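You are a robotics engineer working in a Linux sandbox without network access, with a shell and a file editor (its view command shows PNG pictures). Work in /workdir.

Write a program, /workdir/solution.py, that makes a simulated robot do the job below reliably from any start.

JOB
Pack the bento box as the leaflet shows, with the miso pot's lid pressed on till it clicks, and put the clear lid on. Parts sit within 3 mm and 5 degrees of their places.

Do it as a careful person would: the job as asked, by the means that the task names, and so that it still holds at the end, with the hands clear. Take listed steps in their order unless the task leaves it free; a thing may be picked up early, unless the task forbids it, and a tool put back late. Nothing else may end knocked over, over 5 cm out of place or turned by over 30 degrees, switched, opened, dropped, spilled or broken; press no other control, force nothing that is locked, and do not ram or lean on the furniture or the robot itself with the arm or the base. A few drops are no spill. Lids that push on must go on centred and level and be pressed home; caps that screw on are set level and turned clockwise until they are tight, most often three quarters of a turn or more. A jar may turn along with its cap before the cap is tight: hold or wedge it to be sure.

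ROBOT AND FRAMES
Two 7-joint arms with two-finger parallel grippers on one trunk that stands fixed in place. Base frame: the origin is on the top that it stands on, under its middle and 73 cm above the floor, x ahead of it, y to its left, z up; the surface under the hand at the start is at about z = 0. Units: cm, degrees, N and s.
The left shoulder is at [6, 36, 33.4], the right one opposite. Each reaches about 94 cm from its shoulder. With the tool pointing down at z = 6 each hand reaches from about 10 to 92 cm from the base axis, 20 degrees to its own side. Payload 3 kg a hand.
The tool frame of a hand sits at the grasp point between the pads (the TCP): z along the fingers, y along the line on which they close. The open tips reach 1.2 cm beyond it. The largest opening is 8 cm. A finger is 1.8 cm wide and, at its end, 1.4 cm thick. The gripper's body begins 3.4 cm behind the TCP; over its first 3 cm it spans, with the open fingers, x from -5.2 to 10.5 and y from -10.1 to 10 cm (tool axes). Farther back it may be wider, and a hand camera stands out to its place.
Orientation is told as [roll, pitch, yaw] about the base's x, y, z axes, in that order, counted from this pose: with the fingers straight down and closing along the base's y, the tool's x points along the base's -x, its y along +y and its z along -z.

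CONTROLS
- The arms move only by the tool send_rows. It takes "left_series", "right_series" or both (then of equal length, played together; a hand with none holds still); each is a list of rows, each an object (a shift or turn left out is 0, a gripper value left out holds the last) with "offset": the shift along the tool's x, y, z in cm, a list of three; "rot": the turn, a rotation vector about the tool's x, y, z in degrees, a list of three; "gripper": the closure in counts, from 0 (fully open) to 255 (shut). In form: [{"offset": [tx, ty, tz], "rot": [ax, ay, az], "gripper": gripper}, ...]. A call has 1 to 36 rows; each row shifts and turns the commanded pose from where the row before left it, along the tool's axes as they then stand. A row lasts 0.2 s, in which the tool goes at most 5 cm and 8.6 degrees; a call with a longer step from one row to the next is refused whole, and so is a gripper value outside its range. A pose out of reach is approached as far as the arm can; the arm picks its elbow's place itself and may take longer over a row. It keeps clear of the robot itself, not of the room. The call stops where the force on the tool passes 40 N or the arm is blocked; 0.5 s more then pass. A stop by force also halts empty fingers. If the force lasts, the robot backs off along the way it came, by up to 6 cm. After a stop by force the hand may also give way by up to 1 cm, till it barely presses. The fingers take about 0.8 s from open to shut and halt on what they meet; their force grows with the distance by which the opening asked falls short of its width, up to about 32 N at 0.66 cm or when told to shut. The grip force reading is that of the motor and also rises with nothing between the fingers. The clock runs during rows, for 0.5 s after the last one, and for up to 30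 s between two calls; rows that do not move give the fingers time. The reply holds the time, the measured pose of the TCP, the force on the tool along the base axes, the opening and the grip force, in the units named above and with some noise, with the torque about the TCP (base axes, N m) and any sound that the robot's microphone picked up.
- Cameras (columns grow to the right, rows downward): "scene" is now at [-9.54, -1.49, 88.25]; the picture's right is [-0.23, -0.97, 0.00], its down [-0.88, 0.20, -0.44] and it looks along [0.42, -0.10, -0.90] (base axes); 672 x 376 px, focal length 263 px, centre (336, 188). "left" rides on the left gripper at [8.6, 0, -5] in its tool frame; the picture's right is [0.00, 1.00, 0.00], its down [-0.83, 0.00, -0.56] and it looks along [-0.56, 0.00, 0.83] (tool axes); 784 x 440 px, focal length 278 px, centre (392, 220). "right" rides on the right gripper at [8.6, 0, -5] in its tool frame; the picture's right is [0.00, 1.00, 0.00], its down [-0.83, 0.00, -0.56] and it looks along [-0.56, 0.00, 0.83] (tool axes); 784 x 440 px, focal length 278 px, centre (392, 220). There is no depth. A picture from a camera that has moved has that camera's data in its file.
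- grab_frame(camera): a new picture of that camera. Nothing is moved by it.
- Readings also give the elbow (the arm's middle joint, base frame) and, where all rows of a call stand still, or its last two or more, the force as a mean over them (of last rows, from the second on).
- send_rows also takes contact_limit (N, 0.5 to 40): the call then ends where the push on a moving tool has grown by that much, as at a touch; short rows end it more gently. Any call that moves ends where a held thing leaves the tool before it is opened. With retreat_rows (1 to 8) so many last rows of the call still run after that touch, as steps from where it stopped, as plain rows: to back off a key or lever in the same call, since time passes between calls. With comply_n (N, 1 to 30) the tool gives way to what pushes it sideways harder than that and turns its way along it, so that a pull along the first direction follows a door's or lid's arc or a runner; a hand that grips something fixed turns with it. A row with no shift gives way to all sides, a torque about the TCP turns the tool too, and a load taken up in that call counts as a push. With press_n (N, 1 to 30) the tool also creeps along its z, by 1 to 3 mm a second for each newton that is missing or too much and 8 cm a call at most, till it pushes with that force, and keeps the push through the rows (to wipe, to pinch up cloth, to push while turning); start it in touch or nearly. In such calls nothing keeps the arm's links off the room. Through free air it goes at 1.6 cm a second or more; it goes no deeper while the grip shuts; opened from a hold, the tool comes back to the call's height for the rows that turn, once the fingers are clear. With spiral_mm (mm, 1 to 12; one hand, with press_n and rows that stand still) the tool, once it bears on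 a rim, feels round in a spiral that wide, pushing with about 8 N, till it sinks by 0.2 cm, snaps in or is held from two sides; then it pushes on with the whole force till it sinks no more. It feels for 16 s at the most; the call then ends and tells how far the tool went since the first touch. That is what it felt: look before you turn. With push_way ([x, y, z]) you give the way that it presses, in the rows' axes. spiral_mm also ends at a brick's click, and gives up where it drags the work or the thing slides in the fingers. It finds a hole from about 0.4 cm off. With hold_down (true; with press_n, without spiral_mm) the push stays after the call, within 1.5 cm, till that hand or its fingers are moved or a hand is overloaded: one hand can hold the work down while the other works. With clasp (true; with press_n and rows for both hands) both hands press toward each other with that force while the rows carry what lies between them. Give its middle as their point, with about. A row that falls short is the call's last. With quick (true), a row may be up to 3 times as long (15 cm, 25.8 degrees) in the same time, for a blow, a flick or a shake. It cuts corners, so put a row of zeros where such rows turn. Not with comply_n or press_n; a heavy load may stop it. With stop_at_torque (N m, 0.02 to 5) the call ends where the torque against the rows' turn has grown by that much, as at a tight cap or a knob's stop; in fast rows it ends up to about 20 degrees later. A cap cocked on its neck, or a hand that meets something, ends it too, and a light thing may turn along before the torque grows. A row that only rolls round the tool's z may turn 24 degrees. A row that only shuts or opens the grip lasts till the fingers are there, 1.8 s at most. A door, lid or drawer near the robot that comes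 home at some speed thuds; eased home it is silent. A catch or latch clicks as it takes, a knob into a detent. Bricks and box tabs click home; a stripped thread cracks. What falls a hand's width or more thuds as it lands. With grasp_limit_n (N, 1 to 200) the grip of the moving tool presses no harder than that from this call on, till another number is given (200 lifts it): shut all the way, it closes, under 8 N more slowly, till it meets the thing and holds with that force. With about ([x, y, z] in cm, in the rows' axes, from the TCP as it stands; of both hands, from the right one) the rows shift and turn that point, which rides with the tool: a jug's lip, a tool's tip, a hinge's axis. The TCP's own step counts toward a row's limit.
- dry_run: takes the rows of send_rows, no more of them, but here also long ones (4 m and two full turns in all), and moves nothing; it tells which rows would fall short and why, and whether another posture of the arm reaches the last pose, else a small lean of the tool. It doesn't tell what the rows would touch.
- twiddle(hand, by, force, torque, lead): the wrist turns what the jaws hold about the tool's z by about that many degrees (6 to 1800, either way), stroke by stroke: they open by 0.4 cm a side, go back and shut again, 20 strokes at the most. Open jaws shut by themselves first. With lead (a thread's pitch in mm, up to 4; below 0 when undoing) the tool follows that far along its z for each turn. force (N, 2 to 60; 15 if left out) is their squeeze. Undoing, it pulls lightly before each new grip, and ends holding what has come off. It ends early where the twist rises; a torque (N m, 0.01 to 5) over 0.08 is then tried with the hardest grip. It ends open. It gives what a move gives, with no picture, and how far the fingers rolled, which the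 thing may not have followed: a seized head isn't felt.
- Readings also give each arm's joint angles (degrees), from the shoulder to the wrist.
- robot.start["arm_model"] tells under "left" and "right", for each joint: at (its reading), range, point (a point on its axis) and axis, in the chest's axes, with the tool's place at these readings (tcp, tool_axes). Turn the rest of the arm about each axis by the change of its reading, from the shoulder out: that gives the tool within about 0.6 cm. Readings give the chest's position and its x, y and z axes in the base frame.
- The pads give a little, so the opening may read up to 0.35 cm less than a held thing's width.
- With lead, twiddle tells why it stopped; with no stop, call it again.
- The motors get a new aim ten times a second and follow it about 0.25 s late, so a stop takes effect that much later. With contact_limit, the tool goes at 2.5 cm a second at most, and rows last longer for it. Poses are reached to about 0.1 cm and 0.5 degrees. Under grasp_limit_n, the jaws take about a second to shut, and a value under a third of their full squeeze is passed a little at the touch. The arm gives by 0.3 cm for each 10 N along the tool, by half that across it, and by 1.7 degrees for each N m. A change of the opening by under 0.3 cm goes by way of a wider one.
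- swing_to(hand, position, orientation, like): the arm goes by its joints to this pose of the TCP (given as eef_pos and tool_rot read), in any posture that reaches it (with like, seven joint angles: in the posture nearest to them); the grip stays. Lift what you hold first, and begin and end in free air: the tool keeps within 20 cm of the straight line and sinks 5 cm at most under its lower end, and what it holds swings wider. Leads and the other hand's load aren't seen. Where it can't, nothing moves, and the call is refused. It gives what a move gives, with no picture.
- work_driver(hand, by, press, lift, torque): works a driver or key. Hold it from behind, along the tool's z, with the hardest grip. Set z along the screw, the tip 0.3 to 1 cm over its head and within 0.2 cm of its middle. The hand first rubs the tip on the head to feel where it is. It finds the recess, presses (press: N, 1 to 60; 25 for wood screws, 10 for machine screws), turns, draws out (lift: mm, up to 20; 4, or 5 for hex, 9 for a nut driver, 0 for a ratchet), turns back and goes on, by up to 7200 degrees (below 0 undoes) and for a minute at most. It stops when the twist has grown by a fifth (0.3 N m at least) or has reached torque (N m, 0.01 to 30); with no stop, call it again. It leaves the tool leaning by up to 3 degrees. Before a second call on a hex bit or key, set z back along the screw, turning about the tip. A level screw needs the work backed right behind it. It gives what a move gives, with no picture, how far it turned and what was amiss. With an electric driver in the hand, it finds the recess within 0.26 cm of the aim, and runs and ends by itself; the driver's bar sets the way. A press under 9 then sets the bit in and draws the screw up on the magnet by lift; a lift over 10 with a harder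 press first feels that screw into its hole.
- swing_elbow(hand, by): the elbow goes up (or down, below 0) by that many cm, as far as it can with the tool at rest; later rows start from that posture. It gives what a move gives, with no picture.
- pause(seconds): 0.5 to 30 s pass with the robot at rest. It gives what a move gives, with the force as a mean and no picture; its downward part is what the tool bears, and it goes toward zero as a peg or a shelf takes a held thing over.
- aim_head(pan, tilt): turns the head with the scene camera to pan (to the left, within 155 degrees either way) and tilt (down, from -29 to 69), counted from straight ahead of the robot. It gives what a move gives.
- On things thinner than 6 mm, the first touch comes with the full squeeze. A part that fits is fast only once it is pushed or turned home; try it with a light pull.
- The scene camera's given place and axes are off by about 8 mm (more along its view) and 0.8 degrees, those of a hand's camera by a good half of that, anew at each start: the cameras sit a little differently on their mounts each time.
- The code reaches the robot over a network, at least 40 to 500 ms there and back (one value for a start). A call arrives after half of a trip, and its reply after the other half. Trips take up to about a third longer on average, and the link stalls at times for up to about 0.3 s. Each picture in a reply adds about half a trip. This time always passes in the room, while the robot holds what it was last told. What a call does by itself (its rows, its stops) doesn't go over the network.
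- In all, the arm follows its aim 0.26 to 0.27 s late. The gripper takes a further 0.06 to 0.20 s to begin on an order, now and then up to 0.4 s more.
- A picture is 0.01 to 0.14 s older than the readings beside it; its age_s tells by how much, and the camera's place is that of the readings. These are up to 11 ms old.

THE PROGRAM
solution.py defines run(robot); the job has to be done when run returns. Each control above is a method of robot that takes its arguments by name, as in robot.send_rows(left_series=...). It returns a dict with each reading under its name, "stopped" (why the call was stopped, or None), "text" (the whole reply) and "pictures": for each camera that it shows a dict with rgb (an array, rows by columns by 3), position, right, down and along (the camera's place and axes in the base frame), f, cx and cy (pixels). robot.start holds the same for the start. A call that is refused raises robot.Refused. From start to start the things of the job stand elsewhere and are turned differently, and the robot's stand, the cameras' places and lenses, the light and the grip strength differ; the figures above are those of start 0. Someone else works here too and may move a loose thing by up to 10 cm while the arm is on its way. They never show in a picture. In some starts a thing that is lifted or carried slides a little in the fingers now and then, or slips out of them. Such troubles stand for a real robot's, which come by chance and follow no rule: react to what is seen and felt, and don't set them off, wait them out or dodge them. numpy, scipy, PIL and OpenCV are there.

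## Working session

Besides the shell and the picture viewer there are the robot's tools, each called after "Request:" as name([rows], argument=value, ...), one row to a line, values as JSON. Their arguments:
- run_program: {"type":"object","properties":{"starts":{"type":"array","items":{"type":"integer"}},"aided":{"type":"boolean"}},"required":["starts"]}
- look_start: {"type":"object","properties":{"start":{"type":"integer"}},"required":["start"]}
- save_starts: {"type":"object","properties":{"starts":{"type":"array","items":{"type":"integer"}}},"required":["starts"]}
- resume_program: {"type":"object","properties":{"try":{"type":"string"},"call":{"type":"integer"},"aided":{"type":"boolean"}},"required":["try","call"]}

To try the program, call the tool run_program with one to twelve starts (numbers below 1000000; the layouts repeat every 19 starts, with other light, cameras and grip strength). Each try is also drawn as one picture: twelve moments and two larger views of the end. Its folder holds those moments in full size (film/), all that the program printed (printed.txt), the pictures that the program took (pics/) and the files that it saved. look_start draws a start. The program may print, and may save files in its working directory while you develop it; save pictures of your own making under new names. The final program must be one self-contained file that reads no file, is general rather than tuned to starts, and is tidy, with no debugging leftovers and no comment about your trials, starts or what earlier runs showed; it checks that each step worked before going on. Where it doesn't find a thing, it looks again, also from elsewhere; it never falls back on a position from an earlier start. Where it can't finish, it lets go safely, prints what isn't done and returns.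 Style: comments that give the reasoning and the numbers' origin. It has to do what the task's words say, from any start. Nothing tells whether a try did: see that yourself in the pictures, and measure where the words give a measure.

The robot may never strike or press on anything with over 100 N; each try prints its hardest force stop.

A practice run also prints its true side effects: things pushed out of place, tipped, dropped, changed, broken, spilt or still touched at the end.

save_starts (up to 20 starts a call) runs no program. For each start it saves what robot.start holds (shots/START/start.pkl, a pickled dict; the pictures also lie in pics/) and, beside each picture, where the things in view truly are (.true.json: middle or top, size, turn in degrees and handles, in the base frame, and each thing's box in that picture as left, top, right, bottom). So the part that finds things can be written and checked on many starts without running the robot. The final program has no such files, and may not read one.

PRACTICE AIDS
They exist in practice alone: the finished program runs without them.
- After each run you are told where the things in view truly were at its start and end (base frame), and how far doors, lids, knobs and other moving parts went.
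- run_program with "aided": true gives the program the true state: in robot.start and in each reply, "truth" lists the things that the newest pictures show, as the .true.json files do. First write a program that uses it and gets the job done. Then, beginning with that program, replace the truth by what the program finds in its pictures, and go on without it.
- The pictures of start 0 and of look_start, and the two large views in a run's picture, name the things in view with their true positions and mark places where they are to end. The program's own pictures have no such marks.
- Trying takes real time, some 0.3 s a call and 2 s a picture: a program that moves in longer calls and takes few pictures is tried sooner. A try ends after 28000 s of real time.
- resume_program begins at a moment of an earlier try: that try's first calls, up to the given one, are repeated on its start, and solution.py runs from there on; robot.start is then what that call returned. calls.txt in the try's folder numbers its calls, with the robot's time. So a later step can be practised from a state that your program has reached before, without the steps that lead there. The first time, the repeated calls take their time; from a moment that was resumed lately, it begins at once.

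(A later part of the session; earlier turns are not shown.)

```bash
cd /workdir; cat src/20_vision.py src/25_dev.py
```

```text
# ------------------------------------------------------------------ seeing

# Pictures are balanced so that the lit table has this colour, which makes rice white.
TABLE_COLOUR = np.array([0.89, 1.0, 0.95], np.float32)

# Colours as soft ranges (from none, to full, to full, to none) of hue, saturation, value.
ANY = (-999, -998, 998, 999)
PAINTS = {
    'dark': (ANY, ANY, (-2, -1, 0.32, 0.50)),
    'pitch': (ANY, ANY, (-2, -1, 0.13, 0.22)),
    'nori': (ANY, (-2, -1, 0.22, 0.31), (-2, -1, 0.38, 0.55)),
    'grey': (ANY, (-2, -1, 0.045, 0.08), (0.36, 0.52, 9, 10)),
    'blush': ((-55, -35, 45, 70), (-2, -1, 0.14, 0.22), (0.36, 0.52, 9, 10)),
    'red': ((-28, -14, 9, 16), (0.26, 0.42, 2, 3), (0.06, 0.14, 9, 10)),
    'sheen': ((-40, -25, 8, 16), (0.06, 0.12, 2, 3), (0.85, 1.05, 9, 10)),
    'scarlet': ((0, 4, 14, 20), (0.45, 0.60, 2, 3), (0.10, 0.22, 9, 10)),
    'brown': ((4, 11, 27, 33), (0.16, 0.28, 0.68, 0.80), (0.04, 0.10, 0.80, 1.0)),
    'meat': ((4, 11, 27, 33), (0.16, 0.28, 0.68, 0.80), (0.04, 0.10, 0.50, 0.66)),
    'orange': ((15, 21, 33, 38), (0.42, 0.62, 2, 3), (0.10, 0.22, 9, 10)),
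    'yellow': ((30, 36, 52, 62), (0.26, 0.40, 2, 3), (0.15, 0.30, 9, 10)),
    'green': ((60, 78, 125, 140), (0.20, 0.34, 2, 3), (0.05, 0.12, 9, 10)),
    'blue': ((200, 208, 232, 245), (0.46, 0.58, 2, 3), (0.10, 0.20, 9, 10)),
    'board': ((192, 200, 214, 222), (0.22, 0.30, 0.44, 0.52), (0.20, 0.32, 9, 10)),
    'table': ((70, 95, 165, 185), (0.04, 0.07, 0.16, 0.22), (0.35, 0.48, 9, 10)),
}
# White things turn pinkish in the light that the box's red floor throws back.
MIXTURES = {'white': ('grey', 'blush'), 'black': ('nori', 'pitch'), 'rice': ('white', 'black'),
            'lacquer': ('red', 'sheen')}


class View:
    """A hand camera's picture with its place in the room."""

    def __init__(self, picture, tcp, mount, opening, load=0.0):
        self.raw = cv2.GaussianBlur(picture['rgb'].astype(np.float32), (0, 0), 0.7) + 1
        self.focal = picture['f']
        self.middle = np.array([picture['cx'], picture['cy']]) - 0.5   # as pixel indices
        axes = np.array([picture[k] for k in ('right', 'down', 'along')], float)
        c, s = heading(CAMERA_DOWN)
        self.tcp, self.tool = tcp, axes.T @ [[0, 1, 0], [-c, 0, -s], [-s, 0, c]]
        # The place given with a picture is about 1 mm aside from what the tool's
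        # own reading implies, and it is that reading that the grip goes by.
        self.given = tcp + self.tool @ CAMERA_MOUNT, axes
        self.opening, self.load = opening, load   # how far a held thing reaches past the TCP
        self.rgb, self.hsv, self.paints = None, None, {}
        self.remount(mount)
        self.mask_fingers()

    def remount(self, mount):
        """`mount`: the camera's shift and turn from where it is said to be, in its own axes."""
        position, axes = self.given
        self.position = position + mount[:3] @ axes
        self.axes = Rotation.from_rotvec(mount[3:], degrees=True).as_matrix().T @ axes

    def balance(self, table):
        self.rgb = self.raw * (TABLE_COLOUR / np.float32(table))
        self.hsv = cv2.cvtColor(self.rgb, cv2.COLOR_RGB2HSV)
        self.hsv[..., 0] = (self.hsv[..., 0] + 60) % 360 - 60

    def project(self, points):
        seen = (points - self.position) @ self.axes.T
        pixels = self.middle + self.focal * seen[..., :2] / np.maximum(seen[..., 2:], 0.5)
        return np.clip(pixels, -9000, 9000)

    def mask_fingers(self):
        """Sets `clear`, which is 1 where the fingers and their load don't hide the room."""
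        clear = np.ones(self.raw.shape[:2], np.float32)
        # Each finger as two convex pieces, given by their sections (inner y, outer y, z).
        pieces = [[[x, side * (self.opening / 2 + y), z] for *ys, z in piece for y in ys for x in (-1, 1)]
                  for piece in (((0, 1.4, TIP), (0, 1.4, -0.6)), ((0, 1.4, -0.6), (1.5, 4.0, -4.5)))
                  for side in (-1, 1)]
        if self.load:
            pieces.append(list(product((-1.7, 1.7), (-self.opening / 2, self.opening / 2), (-0.5, self.load))))
        for corners in pieces:
            hull = cv2.convexHull(self.project(np.array(corners) @ self.tool.T + self.tcp).astype(np.int32))
            cv2.fillConvexPoly(clear, hull, 0)
        self.clear = cv2.erode(clear, np.ones((7, 7)), borderValue=0)

    def paint(self, name):
        """How much each pixel is of this colour, from 0 to 1."""
        if name not in self.paints:
            if name in ('light', 'shade'):
                # These have no bounds: any step of a fifth in brightness makes an edge.
                share = np.log(self.hsv[..., 2]) * (1.5 if name == 'light' else -1.5)
            elif name in MIXTURES:
                share = np.minimum(sum(self.paint(part) for part in MIXTURES[name]), 1)
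            else:
                share = 1
                for k, (a, b, c, d) in enumerate(PAINTS[name]):
                    value = self.hsv[..., k]
                    share = share * np.clip(np.minimum((value - a) / (b - a), (d - value) / (d - c)), 0, 1)
            self.paints[name] = share
        return self.paints[name]

    @staticmethod
    def sample(image, pixels):
        pixels = pixels.astype(np.float32)
        return cv2.remap(image, pixels[..., 0], pixels[..., 1], cv2.INTER_LINEAR)

    def from_above(self, image, xs, ys, z):
        """The picture as a map of the level z; rows follow x and columns y."""
        grid = np.stack(np.meshgrid(xs, ys, [z], indexing='ij'), -1)[:, :, 0]
        return self.sample(image, self.project(grid))


def ring(a, b, z, corner=None):
    """Points round a rectangle with rounded corners (a circle if none is given), at height z."""
    corner = a / 2 if corner is None else corner
    directions = heading(np.arange(3.75, 360, 7.5)).T
    points = np.sign(directions) * [a / 2 - corner, b / 2 - corner] + corner * directions
    if a > 10:
        # A long side may pass behind the camera; it needs points on its visible part.
        points = np.vstack(np.linspace(points, np.roll(points, 1, 0), 10, endpoint=False))
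    return np.c_[points, np.full(len(points), z)]


def turned(*profile):
    """Points on a round body, from (diameter, height) pairs."""
    return np.vstack([ring(width, width, z) for width, z in profile])


def ball(width, height):
    angles = np.radians(np.arange(-84, 90, 12))
    return turned(*zip(width * np.cos(angles), height / 2 * (1 + np.sin(angles))))


def slab(a, b, corner, low, high):
    return np.vstack([ring(a, b, low, corner), ring(a, b, high, corner)])


def loaf(*profile):
    """Points on a rice roll, from the (width, y) of its rounded square sections."""
    sections = [ring(width, width, y, 0.75) for width, y in profile]
    return np.vstack(sections)[:, [0, 2, 1]] + [0, 0, 1.5]


def rounded(a, b, corner, low, high):
    """The band from `low` to `high` outside (below 0: inside) a rounded rectangle's edge."""
    def inside(x, y):
        dx, dy = np.abs(x) - a / 2 + corner, np.abs(y) - b / 2 + corner
        beyond = np.hypot(np.maximum(dx, 0), np.maximum(dy, 0)) + np.minimum(np.maximum(dx, dy), 0) - corner
        return (beyond >= low) & (beyond <= high)
    return inside


def disc(low, high):
    return rounded(0, 0, 0, low, high)


def blob(paint, z, a, b=None, corner=None):
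    """The patches of a thing of one colour that stands free."""
    shape = (a, b or a, corner or a / 2)
    return [(paint, 1, z, rounded(*shape, -9, -0.15)), (paint, -0.8, z, rounded(*shape, 0.5, 1.1))]


def cup_look(paint):
    """Its floor may be filled, or mirror the lamp, so it is known by its wall alone."""
    return Look([(paint, 1, 1.8, disc(1.7, 2.15)), (paint, -0.8, 1.5, disc(2.75, 3.35))],
                [(paint, turned((3.9, 0), (4.7, 2.0)))], lumps=0.08)


def divider_look(length):
    """Its sides mirror the table, so it is known by its top edge alone."""
    return Look([('lacquer', 1, 3.8, rounded(length, 0.36, 0, -9, 0)),
                 ('lacquer', -0.5, 3.8, lambda x, y: (abs(abs(x) - length / 2 - 1.5) < 1) & (abs(y) < 0.4)),
                 ('lacquer', -0.5, 3.4, lambda x, y: (abs(x) < length / 2) & (abs(abs(y) - 1.8) < 0.3))],
                [('lacquer', ring(length, 0.4, 3.8, 0.01))])


# How each thing looks, as measured in close pictures. `patches` (colour, weight, height,
# region seen from above) find it roughly; `bodies` (colour, points of a convex body)
# give the outlines that are then fitted to the picture's edges. `plain` is the share of
# these outlines that shows, where bodies hide each other or the ground is of the same
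# colour, and `lumps` is how far the real outline strays from them.
Look = namedtuple('Look', 'patches bodies plain lumps', defaults=[1.0, 0.0])
LOOKS = {
    BOX: Look([('dark', 0.8, 4.8, rounded(24.4, 18.4, 0.8, -0.7, -0.1)),
               ('dark', -0.7, 4.0, rounded(24.4, 18.4, 0.8, 0.8, 1.6)),
               ('red', 0.4, 0.5, rounded(24.4, 18.4, 0.8, -9, -2))],
              [('dark', np.vstack([ring(23.8, 17.8, 0, 0.8), ring(24.42, 18.42, 4.55, 0.8),
                                   ring(24.3, 18.3, 4.68, 0.8)]))]),
    CLEAR_LID: Look([('dark', 0.7, 1.0, rounded(25.4, 19.4, 0, -0.45, 0)),
                     ('dark', 0.4, 3.0, rounded(6, 1.2, 0, -9, -0.1)),
                     ('dark', -0.7, 1.0, rounded(25.4, 19.4, 0, -2.4, -1.4)),
                     ('dark', -0.4, 1.0, rounded(25.4, 19.4, 0, 0.8, 1.4))],
                    [('dark', slab(25.35, 19.33, 0.01, 0, 1.27))]),
    LONG_DIVIDER: divider_look(23.4),
    SHORT_DIVIDER: divider_look(17.4),
    RICE: Look([('black', 0.5, 2.4, rounded(2.4, 1.7, 0, -9, 0)),
                ('white', 0.5, 2.4, lambda x, y: (abs(x) < 1.1) & (abs(y - 1.7) < 0.5)),
                ('white', 0.5, 2.4, lambda x, y: (abs(x) < 1.1) & (abs(y + 1.7) < 0.5)),
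                ('white', -0.5, 2.4, rounded(2.4, 1.7, 0, -9, 0)),
                ('rice', -0.4, 1.8, lambda x, y: (abs(x) < 1.5) & (abs(abs(y) - 3.3) < 0.4))],
               [('white', loaf((2.1, -2.36), (2.82, -2.06), (2.82, -1.0))),
                ('white', loaf((2.1, 2.36), (2.82, 2.06), (2.82, 1.0))),
                ('black', loaf((2.88, -0.98), (2.88, 0.98)))], 0.7, 0.08),
    OMELETTE: Look(blob('yellow', 1.5, 3.2, 4.8, 1.2),
                   [('yellow', slab(3.11, 4.7, 1.17, 0.04, 2.32))], lumps=0.13),
    SUSHI: Look([('white', 1.1, 2.6, disc(0.7, 1.3)), ('white', -0.9, 2.6, disc(1.7, 2.1)),
                 ('white', -0.2, 2.6, disc(0, 0.4)), ('brown', -0.6, 2.6, disc(0.6, 1.0))],
                [('light', turned((2.92, 2.55)))]),
    POT: Look([('brown', 0.6, 2.6, disc(0, 0.9)), ('white', 0.5, 2.6, disc(1.1, 1.4)),
               ('brown', -0.8, 2.6, disc(1.3, 1.8))],
              [('brown', turned((2.0, 2.58)))]),
    POT_LID: Look(blob('blue', 0.7, 3.1), [('blue', turned((3.06, 0), (3.06, 1.0)))]),
    GREEN_CUP: cup_look('green'),
    ORANGE_CUP: cup_look('orange'),
    TOMATO: Look(blob('scarlet', 1.3, 2.9), [('scarlet', ball(2.82, 2.55))]),
    MEATBALL: Look([('meat', 1.15, 1.4, disc(0, 1.3)), ('meat', -0.4, 1.4, disc(1.95, 2.55))],
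                   [('shade', ball(3.0, 2.75))], 0.85, 0.13),
}


def likeness(view, part, pose):
    """How well the colours at a pose agree with the part's patches: about 1 at best."""
    reach = max(part.size[:2]) / 2 + 2.6
    x, y = np.mgrid[-reach:reach:0.17, -reach:reach:0.17]
    score = 0.0
    for paint, weight, z, inside in LOOKS[part].patches:
        within = inside(x, y)
        pixels = view.project(placed(pose, np.c_[x[within], y[within], np.full(within.sum(), z)]))
        seen = view.sample(view.clear, pixels[None])
        score += weight * (view.sample(view.paint(paint), pixels[None]) * seen).sum() / max(seen.sum(), 0.3 * seen.size)
    return score


def matches(view, part, middle, radius, foot):
    """Rough poses of `part` within `radius` of a place, the likeliest first."""
    large = part.size[0] > 10
    cell = 0.3 if large else 0.2
    half = int((np.hypot(*part.size[:2]) / 2 + 2.2) / cell)
    steps = np.arange(-int(radius / cell) - half, int(radius / cell) + half + 1) * cell
    dx, dy = np.mgrid[-half:half + 1, -half:half + 1] * cell
    patches = LOOKS[part].patches
    maps = [view.from_above(view.paint(paint) * view.clear, middle[0] + steps, middle[1] + steps, foot + z)
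            for paint, _, z, _ in patches]
    best = np.full((len(steps), len(steps)), -9.0, np.float32)
    best_yaw = np.zeros_like(best)
    for yaw in np.arange(-180, 0, 3 if large else 10) if part.period == 180 else [-90]:
        c, s = heading(yaw)
        score = 0
        for image, (_, weight, _, inside) in zip(maps, patches):
            kernel = inside(c * dx + s * dy, c * dy - s * dx).astype(np.float32)
            score = score + cv2.filter2D(image, -1, kernel * (weight / max(kernel.sum(), 1)))
        best_yaw[score > best] = yaw
        best = np.maximum(best, score)
    best[np.hypot(*np.meshgrid(steps, steps)) > radius] = -9
    found = []
    while len(found) < 8 and best.max() > 0.3:
        i, j = np.unravel_index(best.argmax(), best.shape)
        found.append(np.array([middle[0] + steps[i], middle[1] + steps[j], foot, best_yaw[i, j]]))
        cv2.circle(best, (int(j), int(i)), int(2.2 / cell), -9, -1)
    return found


def outline(view, pose, body):
    """Points of a convex body along its outline, 3 pixels apart, with outward normals."""
    body = body[(placed(pose, body) - view.position) @ view.axes[2] > 2]
    if len(body) < 3:
        return np.zeros((0, 3)), np.zeros((0, 2))
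    pixels = view.project(placed(pose, body))
    order = cv2.convexHull(pixels.astype(np.float32), returnPoints=False)[:, 0]
    order = np.append(order, order[0])
    sides = np.diff(pixels[order], axis=0)
    lengths = np.hypot(*sides.T) + 1e-9
    run = np.append(0, np.cumsum(lengths))
    stops = np.linspace(0, run[-1], int(max(run[-1] / 3, 24)), endpoint=False)
    k = np.searchsorted(run, stops, side='right') - 1
    share = ((stops - run[k]) / lengths[k])[:, None]
    points = body[order[k]] * (1 - share) + body[order[k + 1]] * share
    within = (np.abs(view.project(placed(pose, points)) - view.middle) < view.middle).all(1)
    return points[within], (sides[k] / lengths[k, None])[within, ::-1] * [1, -1]


# For each visible point of an outline: the point, the outline's normal and the picture's
# edge that was found along it. `visible` also lists the points that found none.
Edges = namedtuple('Edges', 'view points normals pixels visible')


def find_edges(view, pose, bodies, reach):
    """Looks up to `reach` cm to both sides of the outlines for where their colour ends."""
    parts = [[np.zeros((0, n)) for n in (3, 2, 2, 3)]]
    for paint, body in bodies:
        points, normals = outline(view, pose, body)
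        if not len(points):
            continue
        pixels = view.project(placed(pose, points))
        span = np.clip(reach * pixels_per_cm(view, pose), 2.5, 30)
        offsets = np.arange(-np.ceil(span) - 2.5, np.ceil(span) + 2.6, 0.5)
        lines = pixels[:, None] + normals[:, None] * offsets[:, None]
        colours, share = view.sample(view.rgb, lines), view.sample(view.paint(paint), lines)
        visible = view.sample(view.clear, lines[:, len(offsets) // 2 - 4:][:, :9]).min(1) > 0.5
        if paint == 'dark':
            # Black lacquer has dashes of light along its edges, and its walls mirror the
            # table: take the darkest of neighbouring lines, and the upper edges alone.
            colours = minimum_filter1d(colours, 7, axis=0, mode='wrap')
            share = -minimum_filter1d(-share, 7, axis=0, mode='wrap')
            visible &= points[:, 2] > 0.9 * body[:, 2].max()
        step = np.linalg.norm(colours[:, 2:] - colours[:, :-2], axis=2)[:, 3:-3]
        strength = step * np.clip(share[:, :-8] - share[:, 8:], 0, 1)
        offsets = offsets[4:-4]
        k = (strength * np.exp(-0.5 * (offsets / span) ** 2))[:, 1:-1].argmax(1) + 1
        rows = np.arange(len(k))
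        good = (strength[rows, k] > 0.012) & (share[rows, k] - share[rows, k + 8] > 0.3)
        # The edge is the middle of the steepest stretch next to that place.
        near = np.abs(np.arange(len(offsets)) - k[:, None]) <= 3
        weights = np.maximum(step * near - 0.6 * (step * near).max(1, keepdims=True), 0) + 1e-12
        shift = weights @ offsets / weights.sum(1)
        keep = good & visible
        parts.append((points[keep], normals[keep], (pixels + normals * shift[:, None])[keep], points[visible]))
    return Edges(view, *map(np.vstack, zip(*parts)))


def misfit(edges, pose):
    """Pixels by which the outline at this pose misses each edge."""
    return ((edges.view.project(placed(pose, edges.points)) - edges.pixels) * edges.normals).sum(1)


def pixels_per_cm(view, pose):
    return view.focal / np.linalg.norm(view.position - pose[:3])


def support(edges, pose, part, strict=True):
    """The share of the visible outline that lies on an edge of the picture.

    A frame's long sides still fit when it has slid along them, so strictly
    its sides and its ends are counted apart, and the worse of them tells.
    """
    slack = max(1.5, 1.5 * LOOKS[part].lumps * pixels_per_cm(edges.view, pose))
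    close = edges.points[np.abs(misfit(edges, pose)) < slack]
    if not (strict and part in (BOX, CLEAR_LID)):
        return min(len(close) / max(len(edges.visible), 1) / LOOKS[part].plain, 1)
    ends = [np.abs(points[:, 0]) - np.abs(points[:, 1]) > 3 for points in (close, edges.visible)]
    return min((ends[0] == end).sum() / max((ends[1] == end).sum(), 20) for end in (True, False))


def fit(view, part, pose, free=(0, 1, 3), reach=0.6, strict=True):
    """Moves the `free` numbers of a pose till the outlines lie on the picture's edges.

    Gives the pose and its support.
    """
    pose, free, look = np.array(pose, float), list(free), LOOKS[part]
    for reach in (reach, reach * 0.6, min(reach * 0.35, 0.2), 0.15):
        edges = find_edges(view, pose, look.bodies, max(reach, 2 * look.lumps))
        if len(edges.points) < 10:
            return pose, 0.0

        def residuals(change):
            moved = pose.copy()
            moved[free] += change
            # The small pull keeps in place what the visible edges leave open.
            return np.append(misfit(edges, moved), 0.2 * change)
        scale = max(0.5 + 3 * (reach - 0.15), look.lumps * pixels_per_cm(view, pose))
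        pose[free] += least_squares(residuals, np.zeros(len(free)), loss='cauchy',
                                    f_scale=scale, max_nfev=12).x
    return pose, support(edges, pose, part, strict)


def filling_turn(view, pose):
    """A sushi roll's yaw: the way from its green filling to its orange one. None if unseen."""
    steps = np.arange(-0.9, 0.91, 0.05)
    offsets = np.stack(np.meshgrid(steps, steps, indexing='ij'), -1)
    colour = view.from_above(view.rgb, pose[0] + steps, pose[1] + steps, pose[2] + 2.57)
    warmth = (colour[..., 0] - colour[..., 1]) / (colour.max() + 1e-6)
    middles = []
    for side in (-warmth, warmth):
        weight = np.maximum(side - side.max() / 2, 0)
        if not side.max() > 0.06:
            return None
        middles.append(np.tensordot(weight, offsets) / weight.sum())
    return bearing(middles[1] - middles[0])


def between_ends(view, part, pose):
    """A divider's pose slid to midway between its ends. None unless both are seen.

    Glare can pale an end too much for `fit`, but it stays redder than the table.
    """
    shifts, falls = np.arange(-3, 3.01, 0.02), []
    for end in (-1, 1):
        line = np.c_[end * part.size[0] / 2 + shifts, 0 * shifts, 0 * shifts + part.size[2]]
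        pixels = view.project(placed(pose, line))[None]
        red, green, _ = view.sample(view.rgb, pixels)[0].T + 1e-3
        fall = -end * gaussian_filter1d((red - green) / (red + green), 5, order=1)
        falls.append(np.maximum(fall, 0) * view.sample(view.clear, pixels)[0])
    both = np.sqrt(falls[0] * falls[1])
    return compose(pose, np.array([shifts[both.argmax()], 0, 0, 0])) if both.max() > 0.004 else None


def table_colour(view, known=None):
    """The lit table's colour in this picture: the commonest tint on the work area.

    Once a camera's tint is known, only the brightness is measured again.
    """
    colours = view.from_above(view.raw * view.clear[..., None],
                              np.arange(8, 56, 0.5), np.arange(-48, 48, 0.5), 0).reshape(-1, 3)
    colours = colours[colours.min(1) > 25]
    tints = np.log(colours[:, [0, 2]] / colours[:, [1]])
    if known is None:
        counts, reds, blues = np.histogram2d(*tints.T, bins=60, range=[[-0.6, 0.6]] * 2)
        i, j = np.unravel_index(cv2.GaussianBlur(counts, (0, 0), 1).argmax(), counts.shape)
        tint = np.array([reds[i], blues[j]]) + 0.01
    else:
        tint = np.log(known[[0, 2]] / known[1])
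    table = colours[np.hypot(*(tints - tint).T) < 0.04]
    if len(table) < 100:
        return known
    lit = np.median(table[table[:, 1] >= np.median(table[:, 1])], axis=0)
    return lit if known is None else known * lit[1] / known[1]


def calibrate(views, box):
    """The camera's true mount, from pictures of the box taken with the hand turned.

    Gives the mount, the box's pose and how well the worst picture agrees with both.
    """
    mount = np.zeros(6)
    poses = [fit(view, BOX, box, free=(0, 1, 2, 3), reach=1.5)[0] for view in views]
    for reach in (0.2, 0.2, 0.15):
        found = [find_edges(view, pose, LOOKS[BOX].bodies, reach) for view, pose in zip(views, poses)]

        def residuals(x):
            for view in views:
                view.remount(x[:6])
            return np.concatenate([misfit(edges, np.array([x[6], x[7], 0, x[8]])) for edges in found]
                                  + [0.5 * x[:6]])
        x = np.r_[mount, box[[0, 1, 3]]]
        for scale in (4, 0.5):
            x = least_squares(residuals, x, loss='cauchy', f_scale=scale, max_nfev=25).x
        residuals(x)
        mount, box = x[:6], np.array([x[6], x[7], 0, x[8]])
        poses = [box] * len(views)
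    for view in views:
        view.mask_fingers()
    return mount, box, min(support(edges, box, BOX, strict=False) for edges in found)


import pickle,sys,traceback
np.set_printoptions(suppress=True,precision=2,linewidth=250)
TRACE=open('trace.txt','w',buffering=1)
NOTES=open('notes.txt','w',buffering=1)
def note(*a): print(*[('%.2f'%x if isinstance(x,float) else x) for x in a if x is not None],file=NOTES)
class Dev:
    def __init__(s): s.log=[];s.T=None;s.tag=None;s.calls=0;s.clock=0
    def wrap(s,robot):
        class R:
            Refused=robot.Refused;start=robot.start
            def __getattr__(_,n):
                def call(**k):
                    s.calls+=1;r=getattr(robot,n)(**k);s.clock=r.get('clock',s.clock)
                    try:
                        fr=[x.name for x in traceback.extract_stack()[-8:-1] if x.name not in('_send','move','<listcomp>','<genexpr>')][-3:];me=sys._getframe(1).f_locals.get('self');me=me if isinstance(me,Arm) else me.arm;sd=me.side
                        if n=='dry_run': print(s.calls,n,sd,'/'.join(fr),r['text'][:600].replace('\n',' | '),file=TRACE)
                        elif n!='grab_frame':
                            at=np.r_[r[sd+'_eef_pos'],r[sd+'_tool_rot'][::-1]];e=at-me.aim;e[3]=wrap(e[3])
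                            print(s.calls,'t%.0f'%s.clock,n[:5],sd[0],'/'.join(fr),'n%d'%len(k.get(sd+'_series',[])),'at',at.round(1),'e',e,'o%.2f'%r[sd+'_opening'],'F',np.round(r[sd+'_wrist_force'],1),'J',np.round(r[sd+'_joint angles']).astype(int),s.extra(r,300),file=TRACE)
                    except Exception as x: print(s.calls,n,'trace failed',repr(x),file=TRACE)
                    if n=='grab_frame':
                        s.T=r.get('truth');f=sys._getframe(1);P=f.f_locals['self'];a=P.arm
                        names=[x.name for x in traceback.extract_stack()[-6:-1] if x.name not in('look','look_from','look_down_on','<listcomp>','mark')]
                        s.log.append(dict(tag=s.tag or names[-1],side=a.side,truth=s.T or [],at=a.at,opening=a.opening,holding=a.holding,mount=P.mounts.get(a.side),box=P.box,call=s.calls,colour=P.colours.get(a.side),things=[(t.part.name,t.pose.copy()) for t in P.things]));s.tag=None
                        pickle.dump(s.log,open('log.pkl','wb'));note('   [pic %d call %d t %.0f %s]'%(len(s.log)-1,s.calls,s.clock,s.log[-1]['tag']))
                    elif 'heard' in r.get('text','') or (r.get('stopped') and 'as much as was asked' not in r.get('text','')): note('   <%d>'%s.calls,s.extra(r))
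                    return r
                return call
        return R()
    def extra(s,a,n=110):
        t=a['text'] if isinstance(a,dict) else a.text
        return ' | '.join(l[:n].replace('; the commanded pose is now the measured one','') for l in t.split('\n') if not l.startswith(('left','right','chest','head','clock','truth','stops so far')))
    def true(s,part,near):
        c=[t for t in s.T or [] if t['name']==part.name]
        if not c: return None,None
        t=min(c,key=lambda t:apart(t['centre'],near));return np.array([*t['centre'][:2],t['foot_top_z'][0],t['yaw']],float),t
    def error(s,part,pose):
        p,t=s.true(part,pose)
        if p is None: return None
        e=pose-p;e[3]=wrap(e[3],part.period) if part.period else 0
        return 'err %s'%e+(' tilt %d'%t['tilt'] if t['tilt']>1 else '')
    def slide(s,arm,part,held):
        p,t=s.true(part,arm.at)
        if p is None: return None
        e=relative(arm.at[:4],p)-held;e[3]=wrap(e[3],part.period) if part.period else 0
        return 'slide %s tilt %d'%(e,t['tilt'])
    def result(s,part,pose,place,box):
        p,t=s.true(part,pose);b,_=s.true(BOX,pose)
        if p is None or b is None: return None
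        b[3]=-90+wrap(b[3]+90,180);b[3]=np.clip(box[3],b[3]-.5,b[3]+.5);e=relative(b,p)-place;e[3]=wrap(e[3],part.period) if part.period else 0
        return '%s tilt %d top %.1f'%(e,t['tilt'],t['foot_top_z'][1])
    def mark(s,P,tag): s.tag=tag;P.look()
DEV=Dev()
```

```bash
cd /workdir; sed -n 1,480p src/30_job.py
```

```text
# ------------------------------------------------------------------ gripping

# tool: the tool's pose; width: of the thing between the fingers; opening: before closing.
Grip = namedtuple('Grip', 'arm tool width opening')
HOVER = 4.6   # the last look is taken from this far above a grip


def clearance(tool, opening, obstacles):
    """Least distance between the hand and the obstacles' points, or the board's level."""
    axes, blocks = tool_axes(*tool[3:]), hand_blocks(opening)
    lowest = tool[2] + np.minimum(blocks[:3, 0] * axes[2], blocks[:3, 1] * axes[2]).sum(1).min()
    points = (obstacles[np.hypot(*(obstacles[:, :2] - tool[:2]).T) < 15] - tool[:3]) @ axes
    points[:, 1] = np.abs(points[:, 1])
    beyond = np.maximum(blocks[:, None, 0] - points, points - blocks[:, None, 1])
    gaps = np.linalg.norm(np.maximum(beyond, 0), axis=2) + np.minimum(beyond.max(2), 0)
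    return min(gaps.min(initial=9.0), lowest - BOARD)


def wall_points(part, pose, inset=0.0):
    """Points all over a thing's sides."""
    a, b, height = np.array(part.size) - [2 * inset, 2 * inset, 0]
    if part is CLEAR_LID:
        height = 1.3
    if part.period == 180:
        corners = np.array([[a, b], [-a, b], [-a, -b], [a, -b], [a, b]]) / 2
        edge = np.vstack([np.linspace(p, q, int(apart(p, q) / 0.6) + 2)
                          for p, q in zip(corners, corners[1:])])
    else:
        edge = heading(np.arange(0, 360, 15)).T * a / 2
    return placed(pose, np.vstack([np.c_[edge, np.full(len(edge), z)] for z in np.arange(height, 0, -1.0)]))


def covers(part, pose, point, margin=0.0):
    """Whether a point lies within a thing's outline, seen from above."""
    x, y = relative(pose, np.r_[point[:2], 0, 0])[:2]
    if part.period != 180:
        return np.hypot(x, y) < part.size[0] / 2 + margin
    return abs(x) < part.size[0] / 2 + margin and abs(y) < part.size[1] / 2 + margin


def tool_to_put(goal, held, like):
    """The tool's pose, near `like`, that brings a thing held at `held` (in its frame) to `goal`."""
    tool = np.r_[compose(goal, relative(held, np.zeros(4))), like[4:]]
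    tool[3] = like[3] + wrap(tool[3] - like[3])
    return tool


# ------------------------------------------------------------------ the table

# Places from which the hand's camera looks down to search the table; the first
# three take in all of it, the others look past what the fingers may have hidden.
STATIONS = [(38, -5, 40), (40, -33, 34), (31, 20, 34),
            (46, 8, 34), (38, 28, 30), (46, -18, 32), (28, -32, 32), (22, 8, 30), (48, -40, 36)]
# Things that are easily told go first; a doubtful one can't then be taken to lie on them.
SEARCH_ORDER = (CLEAR_LID, POT_LID, GREEN_CUP, ORANGE_CUP, OMELETTE, SUSHI, RICE, POT,
                LONG_DIVIDER, SHORT_DIVIDER, TOMATO, MEATBALL)
SURE = 0.4    # likeness times the outline's support, above which a thing counts as seen


class Table:
    """What is where, as seen by the hands' cameras."""

    def __init__(self, robot):
        self.robot = robot
        self.arms = {side: Arm(robot, side) for side in ('right', 'left')}
        self.mounts, self.colours = {}, {}
        self.arm = None      # the one at work; the other waits out of its way
        self.box = None
        self.things = []

    def look(self, load=3.3):
        arm = self.arm
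        picture = self.robot.grab_frame(camera=arm.side)['pictures'][arm.side]
        view = View(picture, arm.at[:3], self.mounts.get(arm.side, np.zeros(6)), arm.opening, load * arm.holding)
        self.colours[arm.side] = table_colour(view, self.colours.get(arm.side))
        if self.colours[arm.side] is None:
            raise Trouble('the table is not to be seen')
        view.balance(self.colours[arm.side])
        return view

    def look_from(self, x, y, z, yaw=0.0, pitch=CAMERA_DOWN):
        """Looks with the camera there, or as near to that as the arm gets with ease."""
        arm = self.arm
        tool = tool_for_camera(x, y, z, yaw, pitch)
        tool[3] = arm.yaw_for(tool, yaw)
        arm.travel(arm.eased(tool), opening=None if arm.holding else 8)
        return self.look()

    def look_down_on(self, place, z, pitch=24.0):
        """Looks straight down on a place, with as little turning of the hand as will do.

        At the usual pitch the place shows well clear of the fingers.
        """
        arm = self.arm
        if arm.holding:
            # A load is kept level, so the camera stands back instead.
            back = (z - RIM) * np.tan(np.radians(25.5 - arm.aim[4]))
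            return self.look_from(*place[:2] - back * heading(arm.aim[3]), z, *arm.aim[3:5])

        def awkwardness(yaw):
            tool = tool_for_camera(*place[:2], z, yaw, pitch)
            return (abs(yaw - arm.aim[3]) + 60 * max(0, 3 - arm.ease(tool))
                    + 60 * max(0, 12 - arm.base_gap(tool)) + 20 * max(0, tool[0] - 48))
        yaws = [arm.aim[3], *arm.sign * np.arange(0.0, 181, 45)]
        return self.look_from(*place[:2], z, min(yaws, key=awkwardness), pitch)

    def use(self, arm):
        if arm is self.arm:
            return
        for other in self.arms.values():
            if other is not arm:
                other.park()
        self.arm = arm
        if self.box is None:
            # The hand starts above the leaflet, which stands 26 cm high.
            arm.move(raised(arm.aim, max(arm.aim[2], 34)))
        elif arm.side not in self.mounts:
            self.calibrate()

    def calibrate(self):
        """Finds how the camera really sits on the hand: it may be off by up to 1 cm.

        Shifted views tell the camera's turn, turned views its shift.
        """
        s = self.arm.sign
        for _ in range(3):
            views = [self.look_from(self.box[0] + dx, self.box[1] + dy, *rest) for dx, dy, *rest in (
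                (3, 14 * s, 27), (3, -14 * s, 27), (-6, 0, 20, 0, 0),
                (0, -11 * s, 19, 90 * s, 0), (9, 0, 20, 180 * s, 0))]
            mount, box, agreement = calibrate(views, self.box)
            note('calibrated', self.arm.side, mount, box, agreement)  # DEV
            # The box may have been moved between the pictures; one more has to bear them out.
            if agreement > 0.4:
                self.mounts[self.arm.side] = mount
                self.set_box(box)
                self.locate_box()
                if apart(box, self.box) < 0.25:
                    return
            else:
                self.find_box()
        raise Trouble('the box does not keep still enough to set the camera by')

    def packed(self, part):
        return next((thing for thing in self.things if thing.part is part and thing.place is not None), None)

    def seat(self, part):
        """The packed thing that `part` belongs in or on, if any."""
        return self.packed(SEATS[part][0]) if part in SEATS else None

    def foot_height(self, view, part, pose):
        """What a thing stands on: its seat, the box's floor, the rack, the board or the table."""
        if part in (BOX, CLEAR_LID):
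            return 0.0
        if self.seat(part) and apart(self.seat(part).pose, pose) < 1.5:
            return FLOOR + SEATS[part][1]
        if covers(BOX, self.box, pose):
            return FLOOR
        if part in DIVIDERS:
            return RACK
        around = view.project(pose[:3] * [1, 1, 0] + ring(*np.add(part.size[:2], 1.6), BOARD))[None]
        board, table = (view.sample(view.paint(paint), around).sum() for paint in ('board', 'table'))
        return BOARD if board > table else 0.0

    @staticmethod
    def measure(view, part, pose):
        """Fits a thing that is near `pose`. Gives its pose, and how sure it is to be there."""
        pose, agreement = fit(view, part, pose, (0, 1, 3) if part.period == 180 else (0, 1))
        if part is SUSHI:
            turn = filling_turn(view, pose)
            if turn is None:
                return pose, 0.0
            pose[3] += wrap(turn - pose[3])
        return pose, agreement * min(likeness(view, part, pose), 1)

    def candidates(self, view, part, middle, radius):
        """(sureness, pose) of all that looks like `part` near a place, the surest first."""
        level = {BOX: 0, CLEAR_LID: 0, LONG_DIVIDER: RACK, SHORT_DIVIDER: RACK}.get(part, BOARD / 2)
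        found = []
        for pose in matches(view, part, middle, radius, level):
            foot = self.foot_height(view, part, pose)
            ray = pose[:3] + [0, 0, part.size[2] * 0.7] - view.position
            pose[:3] += ray * (foot - level) / ray[2]
            pose, sureness = self.measure(view, part, pose)
            found.append((sureness, pose))
        return sorted(found, key=lambda entry: -entry[0])

    def taken(self, part, pose, but=None):
        """Whether this place is known to hold another thing that `part` doesn't stack with."""
        stacks = [{top, seat} for top, (seat, _) in SEATS.items()]
        return any(covers(thing.part, thing.pose, pose, 0.5) or covers(part, pose, thing.pose)
                   for thing in self.things
                   if thing is not but and not (thing.place is not None and {part, thing.part} in stacks))

    def believable(self, sureness, pose):
        """The box's walls mirror things, so it takes more to believe in one there."""
        return sureness > SURE + 0.15 * covers(BOX, self.box, pose, 1.0)

    def find_box(self):
        for station in STATIONS:
            view = self.look_from(*station)
            for pose in matches(view, BOX, view.position, 22, 0)[:2]:
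                # Till the camera is set, the box may seem 1 cm too high or too low.
                pose, agreement = fit(view, BOX, pose, (0, 1, 2, 3), 1.0)
                if agreement * likeness(view, BOX, pose) > 0.65:
                    self.set_box(pose * [1, 1, 0, 1])
                    return
        raise Trouble('the box is not to be found')

    def set_box(self, pose):
        """The box is the same both ways round; its x axis is taken to point to the right."""
        pose[3] = -90 + wrap(pose[3] + 90, 180)
        for thing in self.things:
            if covers(BOX, self.box, thing.pose):
                thing.pose = compose(pose, relative(self.box, thing.pose))
        self.box = pose

    def see_box(self, view):
        """Measures the box again. Tells whether the picture showed it well."""
        pose, sureness = fit(view, BOX, self.box, reach=0.5)
        if sureness < 0.55:
            for sureness, pose in self.candidates(view, BOX, self.box, 13)[:1]:
                sureness -= 0.1
        note('   box', pose - self.box, sureness, DEV.error(BOX, pose))  # DEV
        if sureness >= 0.55:
            self.set_box(pose)
        return sureness >= 0.55

    def locate_box(self):
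        """Measures the box with all of its rim in view, looking again if it has moved."""
        low = 31 if self.arm.holding else 26
        for z in (low, low + 9, low + 2):
            before = self.box
            if (self.see_box(self.look_down_on(self.box, z, CAMERA_DOWN))
                    and apart(before, self.box) < 2 and z < low + 9):
                return
        self.find_box()

    def box_still(self, view):
        """Whether a close, slanting picture (good to 0.2 cm) shows the box where it was."""
        pose, agreement = fit(view, BOX, self.box, reach=0.5, strict=False)
        note('   box still?', pose - self.box, agreement, DEV.error(BOX, self.box))  # DEV
        return agreement > 0.45 and apart(pose, self.box) < 0.3 and abs(pose[3] - self.box[3]) < 1.3

    def survey(self):
        """Finds all that is still to be packed, looking from one station after another."""
        wanted = [part for part, _ in LEAFLET]
        self.things = [thing for thing in self.things if thing.place is not None]
        for thing in self.things:
            wanted.remove(thing.part)
        views = [self.look_from(*station) for station in STATIONS[:2]]
        for station in STATIONS[2:]:
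            views.append(self.look_from(*station))
            for part in SEARCH_ORDER:
                found = [entry for view in views if part in wanted
                         for entry in self.candidates(view, part, view.position, 0.75 * view.position[2])]
                for sureness, pose in sorted(found, key=lambda entry: -entry[0]):
                    if part in wanted and not self.taken(part, pose) and self.believable(sureness, pose):
                        self.things.append(Thing(part, pose))
                        wanted.remove(part)
                        note('found', part.name, pose, sureness, DEV.error(part, pose))  # DEV
            if not wanted:
                return
            views = []
        raise Trouble('not found: ' + ', '.join(part.name for part in wanted))

    def seek(self, view, thing, radius):
        """(sureness, pose) of the best match for a thing near its last place that is not another thing."""
        return next((entry for entry in self.candidates(view, thing.part, thing.pose, radius)
                     if not self.taken(thing.part, entry[1], thing)), (0.0, thing.pose))

    def see(self, view, thing, radius=13.0):
        """Measures a thing again, where it was or else near by. Tells whether it was seen."""
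        part = thing.part
        pose, sureness = self.measure(view, part, thing.pose)
        if sureness < SURE + 0.15:
            other = self.seek(view, thing, radius)
            if other[0] > sureness + 0.1:
                sureness, pose = other
        note('   see', part.name, pose, '%.2f' % sureness, DEV.error(part, pose))  # DEV
        if sureness > SURE:
            pose[3] = thing.pose[3] + (wrap(pose[3] - thing.pose[3], part.period) if part.period else 0)
            thing.pose = pose
        return sureness > SURE

    def inspect(self, thing):
        """Measures the box, then a thing in it from straight above. Tells whether it was seen."""
        self.locate_box()
        # The lamp may glare in one picture, so the next is taken from a little aside.
        for shift, z in (((0, 0), 18), ((1.5, 1.5), 21), ((-1.5, -1.5), 17), ((0, 0), 24)):
            view = self.look_down_on(thing.pose[:2] + shift, z)
            if self.see(view, thing, 2.0):
                # The rim in the same picture cancels the arm's error, but the part
                # of it that shows from so near is too small to be trusted far.
                rim, agreement = fit(view, BOX, self.box, reach=0.2)
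                note('   rim', rim - self.box, agreement)  # DEV
                if agreement > 0.3 and apart(rim, self.box) < 0.2 and abs(rim[3] - self.box[3]) < 0.6:
                    thing.pose = compose(self.box, relative(rim, thing.pose))
                return True
        return False

    def find(self, thing):
        """Looks for a thing that is not where it was: from above that place, then all over."""
        thing.place = None
        self.locate_box()
        sureness, pose = self.seek(self.look_down_on(thing.pose, 27), thing, 20)
        note('   FIND', thing.part.name, pose, sureness, DEV.error(thing.part, pose))  # DEV
        if self.believable(sureness, pose):
            thing.pose = pose
        else:
            self.survey()

    def obstacles(self, but):
        return np.vstack([wall_points(BOX, self.box), wall_points(BOX, self.box, 0.4)]
                         + [wall_points(thing.part, thing.pose) for thing in self.things if thing is not but])

    def free_spots(self, thing):
        """Poses on the board or table, with room all round, where a thing can be set down."""
        view = self.look_from(32, 18, 30, self.arm.sign * 45.0)
        xs, ys = np.arange(12, 48, 0.25), np.arange(-30, 40, 0.25)
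        spots = []
        for paint, z in (('board', BOARD), ('table', 0.0)):
            bare = cv2.blur(view.from_above(view.paint(paint) * view.clear, xs, ys, z), (3, 3)) > 0.5
            room = cv2.distanceTransform(np.pad(bare, 1).astype(np.uint8), cv2.DIST_L2, 5)[1:-1, 1:-1] * 0.25
            spots += [np.array([xs[i], ys[j], z, self.box[3]])
                      for i, j in np.argwhere(room[::6, ::6] > 3.6) * 6]
        return spots


# ------------------------------------------------------------------ the job

class Packer(Table):

    def __init__(self, robot):
        super().__init__(robot)
        self.origin = None     # the grip by which the load was taken up
        self.capped = False    # whether the pot's lid has clicked
        self.corrections = 0   # how often a packed thing has been touched again

    def grips(self, arm, thing, pitches, deepest):
        """Ways for this arm to grip a thing from above, clear of all else."""
        part, pose = thing.part, thing.pose
        obstacles = self.obstacles(thing)
        tight = covers(BOX, self.box, pose)
        if part is CLEAR_LID:
            turns = {turn: (6.0, 1.2)[turn % 180 == 0] for turn in (0, 90, 180, 270)}
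        elif part.period == 180:
            turns = {turn: part.size[turn % 180 == 0] for turn in (0, 90, 180, 270)}
        else:
            turns = {turn: part.size[1] for turn in range(0, 360, 15)}
        # In the box there may be room only for a shallower, narrower grip.
        sizes = [(bite, spare) for bite in np.arange(deepest, 0.24, -0.15)[:9 if tight else 1]
                 for spare in ((2.0,) if part is CLEAR_LID else (1.4, 0.8, 0.45))]
        for pitch, (turn, width) in product(pitches, turns.items()):
            for bite, spare in sizes if width < 7 else []:
                height = part.size[2] - bite + TIP * np.cos(np.radians(pitch))
                tool = np.r_[compose(pose, np.array([0, 0, height, turn])), pitch, 0]
                tool[:2] += heading(tool[3]) * 0.8 * np.sin(np.radians(pitch))
                tool[3] = arm.yaw_for(tool, tool[3])
                if min(arm.ease(tool), arm.ease(raised(tool, TRAVEL + 1)), arm.base_gap(tool) - 9.5) < 0:
                    break
                shifted = (tool + np.r_[shift * heading(tool[3] + 90), 0, 0, 0, 0]
                           for shift in ((0, 0.1, -0.1, 0.2, -0.2) if tight else (0,)))
                tool = next((t for t in shifted if clearance(t, width + spare, obstacles) > 0.11), None)
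                if tool is not None:
                    yield Grip(arm, tool, width, width + spare)
                    break

    def puts(self, grip, thing, goal):
        """Poses of the tool that set the thing at `goal`, the fingers closing across the box."""
        part, held = thing.part, relative(grip.tool[:4], thing.pose)
        if part.period == 0:
            yaws = [goal[3] + held[3], goal[3] + held[3] + 180]
        elif part is CLEAR_LID or part in DIVIDERS or abs(wrap(held[3], 180)) < 1:
            yaws = [goal[3], goal[3] + 180][:360 // part.period]
        else:
            yaws = []
        if part is OMELETTE and yaws:
            yaws = [thing.pose[3] + wrap(goal[3] - thing.pose[3], 180)]
        for yaw in yaws:
            tool = tool_to_put(np.append(goal[:3], yaw), held, grip.tool)
            tool[3] = grip.arm.yaw_for(tool, tool[3])
            yield tool

    def effort(self, grip, put):
        """How awkward a grip and its put are; infinite if out of reach."""
        arm, tool = grip.arm, grip.tool
        ease = min(arm.ease(pose) for pose in (tool, put, raised(put, max(put[2], TRAVEL + 1))))
        if ease < 0:
            return np.inf
        cost = (60 * (arm.side == 'left') + 2 * abs(tool[4]) - 30 * (grip.opening - grip.width)
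                + 60 * max(0, 2 - ease) + 30 * max(0, 11.5 - arm.base_gap(tool))
                + 0.2 * abs(put[3] - tool[3]) + 0.2 * abs(put[3] - 90 * arm.sign))
        # Beyond the box stands the leaflet: there the hand's long side is kept
        # parallel to it, and the camera toward the robot.
        if tool[0] > self.box[0] + 10 and abs(tool[1] - self.box[1]) < 24 and tool[2] < 3:
            cost += 1.5 * abs(wrap(tool[3]))
        return cost

    def choose(self, options):
        """The easiest of the (grip, put) options that the robot confirms to be in reach."""
        ranked = sorted(((self.effort(*option), k) for k, option in enumerate(options)))
        for cost, k in ranked[:20]:
            grip, put = options[k]
            if cost < np.inf:
                arm = grip.arm
                self.use(arm)
                if arm.can_follow(*arm.route(arm.aim, grip.tool), *arm.route(grip.tool, put)):
                    return grip, put
                note('   no', arm.side, grip.tool, put, arm.base_gap(grip.tool))  # DEV
        return None

    def plan(self, thing, goal):
        """A grip, where to bring it, and whether that is the goal or a stop on the way."""
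        part = thing.part
        pitches = (0, 15, 25, 33, 40) if part is CLEAR_LID else (0,)
        # The fingers don't fit into a cup, and a fall of over 2 mm rolls the lumpy meatball
        # over. So it is held as high as will do: 1.2 mm higher, it would work its way out.
        bite = 1.24 if part is MEATBALL and not thing.fallen else part.bite
        choice = self.choose([(grip, put) for arm in self.arms.values()
                              for grip in self.grips(arm, thing, pitches, bite)
                              for put in self.puts(grip, thing, goal)])
        if choice:
            return *choice, True
        # No upright hand gets both ends. It is fetched with a leaning one, and set
        # down, square to the box, at a spot that both hands reach upright.
        spots = sorted(self.free_spots(thing), key=lambda spot: apart(spot, thing.pose) + 3 * sum(
            max(0, 3 - arm.ease(np.r_[spot[:2], TRAVEL + 1, 90 * arm.sign, 0, 0])) * 10 for arm in self.arms.values()))
        obstacles, options = self.obstacles(thing), []
        for arm in self.arms.values():
            for grip in self.grips(arm, thing, (0, -10, -18, -25, -31, 15, 30, 40), part.bite):
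                held = relative(grip.tool[:4], thing.pose)
                for spot in spots[:12:3]:
                    put = tool_to_put(spot if part.period else np.append(spot[:3], thing.pose[3]), held, grip.tool)
                    put[3] = arm.yaw_for(put, put[3])
                    if clearance(put, grip.opening, obstacles) > 0.3:
                        options.append((grip, put))
                        break
        choice = self.choose(options)
        if not choice:
            raise Trouble(f'the {part.name} is out of reach')
        return *choice, False

    def sight(self, thing, grip):
        """Brings the hand over a thing. Gives the grip's pose, or None if the thing has moved."""
        arm, part, planned = self.arm, thing.part, thing.pose.copy()
        # A long thing, or one in the box, shows well only from above; the close
        # look then just has to tell that nothing has moved since.
        large, boxed = part.size[0] > 10, covers(BOX, self.box, planned)
        seen = True
        if part in DIVIDERS:
            view = self.look_from(planned[0] - 3.5, planned[1], 24, wrap(planned[3] + 90, 180), 14)
            pose = between_ends(view, part, thing.pose) if self.see(view, thing) else None
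            seen = pose is not None
            if seen:
                thing.pose = pose
                note('   ends', DEV.error(part, pose))  # DEV
        elif large:
            seen = self.see(self.look_from(*planned[:2], 24, wrap(planned[3] + 90, 180)), thing)
        elif boxed:
            seen = self.inspect(thing)
        if seen and apart(thing.pose, planned) < 1.0:
            tool = tool_to_put(thing.pose, relative(grip.tool[:4], planned), grip.tool)
            if not arm.travel(raised(tool, max(tool[2] + HOVER, 7.2)), opening=grip.opening):
                arm.lift_elbow(0)
                return None
            view = self.look()
            if not boxed and (large or not self.see(view, thing)):
                # A look too slanting to measure by may still show the outline where it was.
                pose, agreement = fit(view, part, thing.pose, reach=0.3)
                note('   hover', relative(thing.pose, pose), agreement)  # DEV
                aside = abs(relative(thing.pose, pose)[1]) if large else apart(thing.pose, pose)
                seen = agreement > 0.25 and aside < 0.35
        if not seen:
            self.find(thing)
        elif apart(thing.pose, planned) < 1.0 and abs(thing.pose[3] - planned[3]) < 10:
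            return tool_to_put(thing.pose, relative(grip.tool[:4], planned), grip.tool)
        return None

    def take(self, thing, grip):
        """Grips a thing. Gives its pose in the tool's frame, or None if it has to be planned anew."""
```

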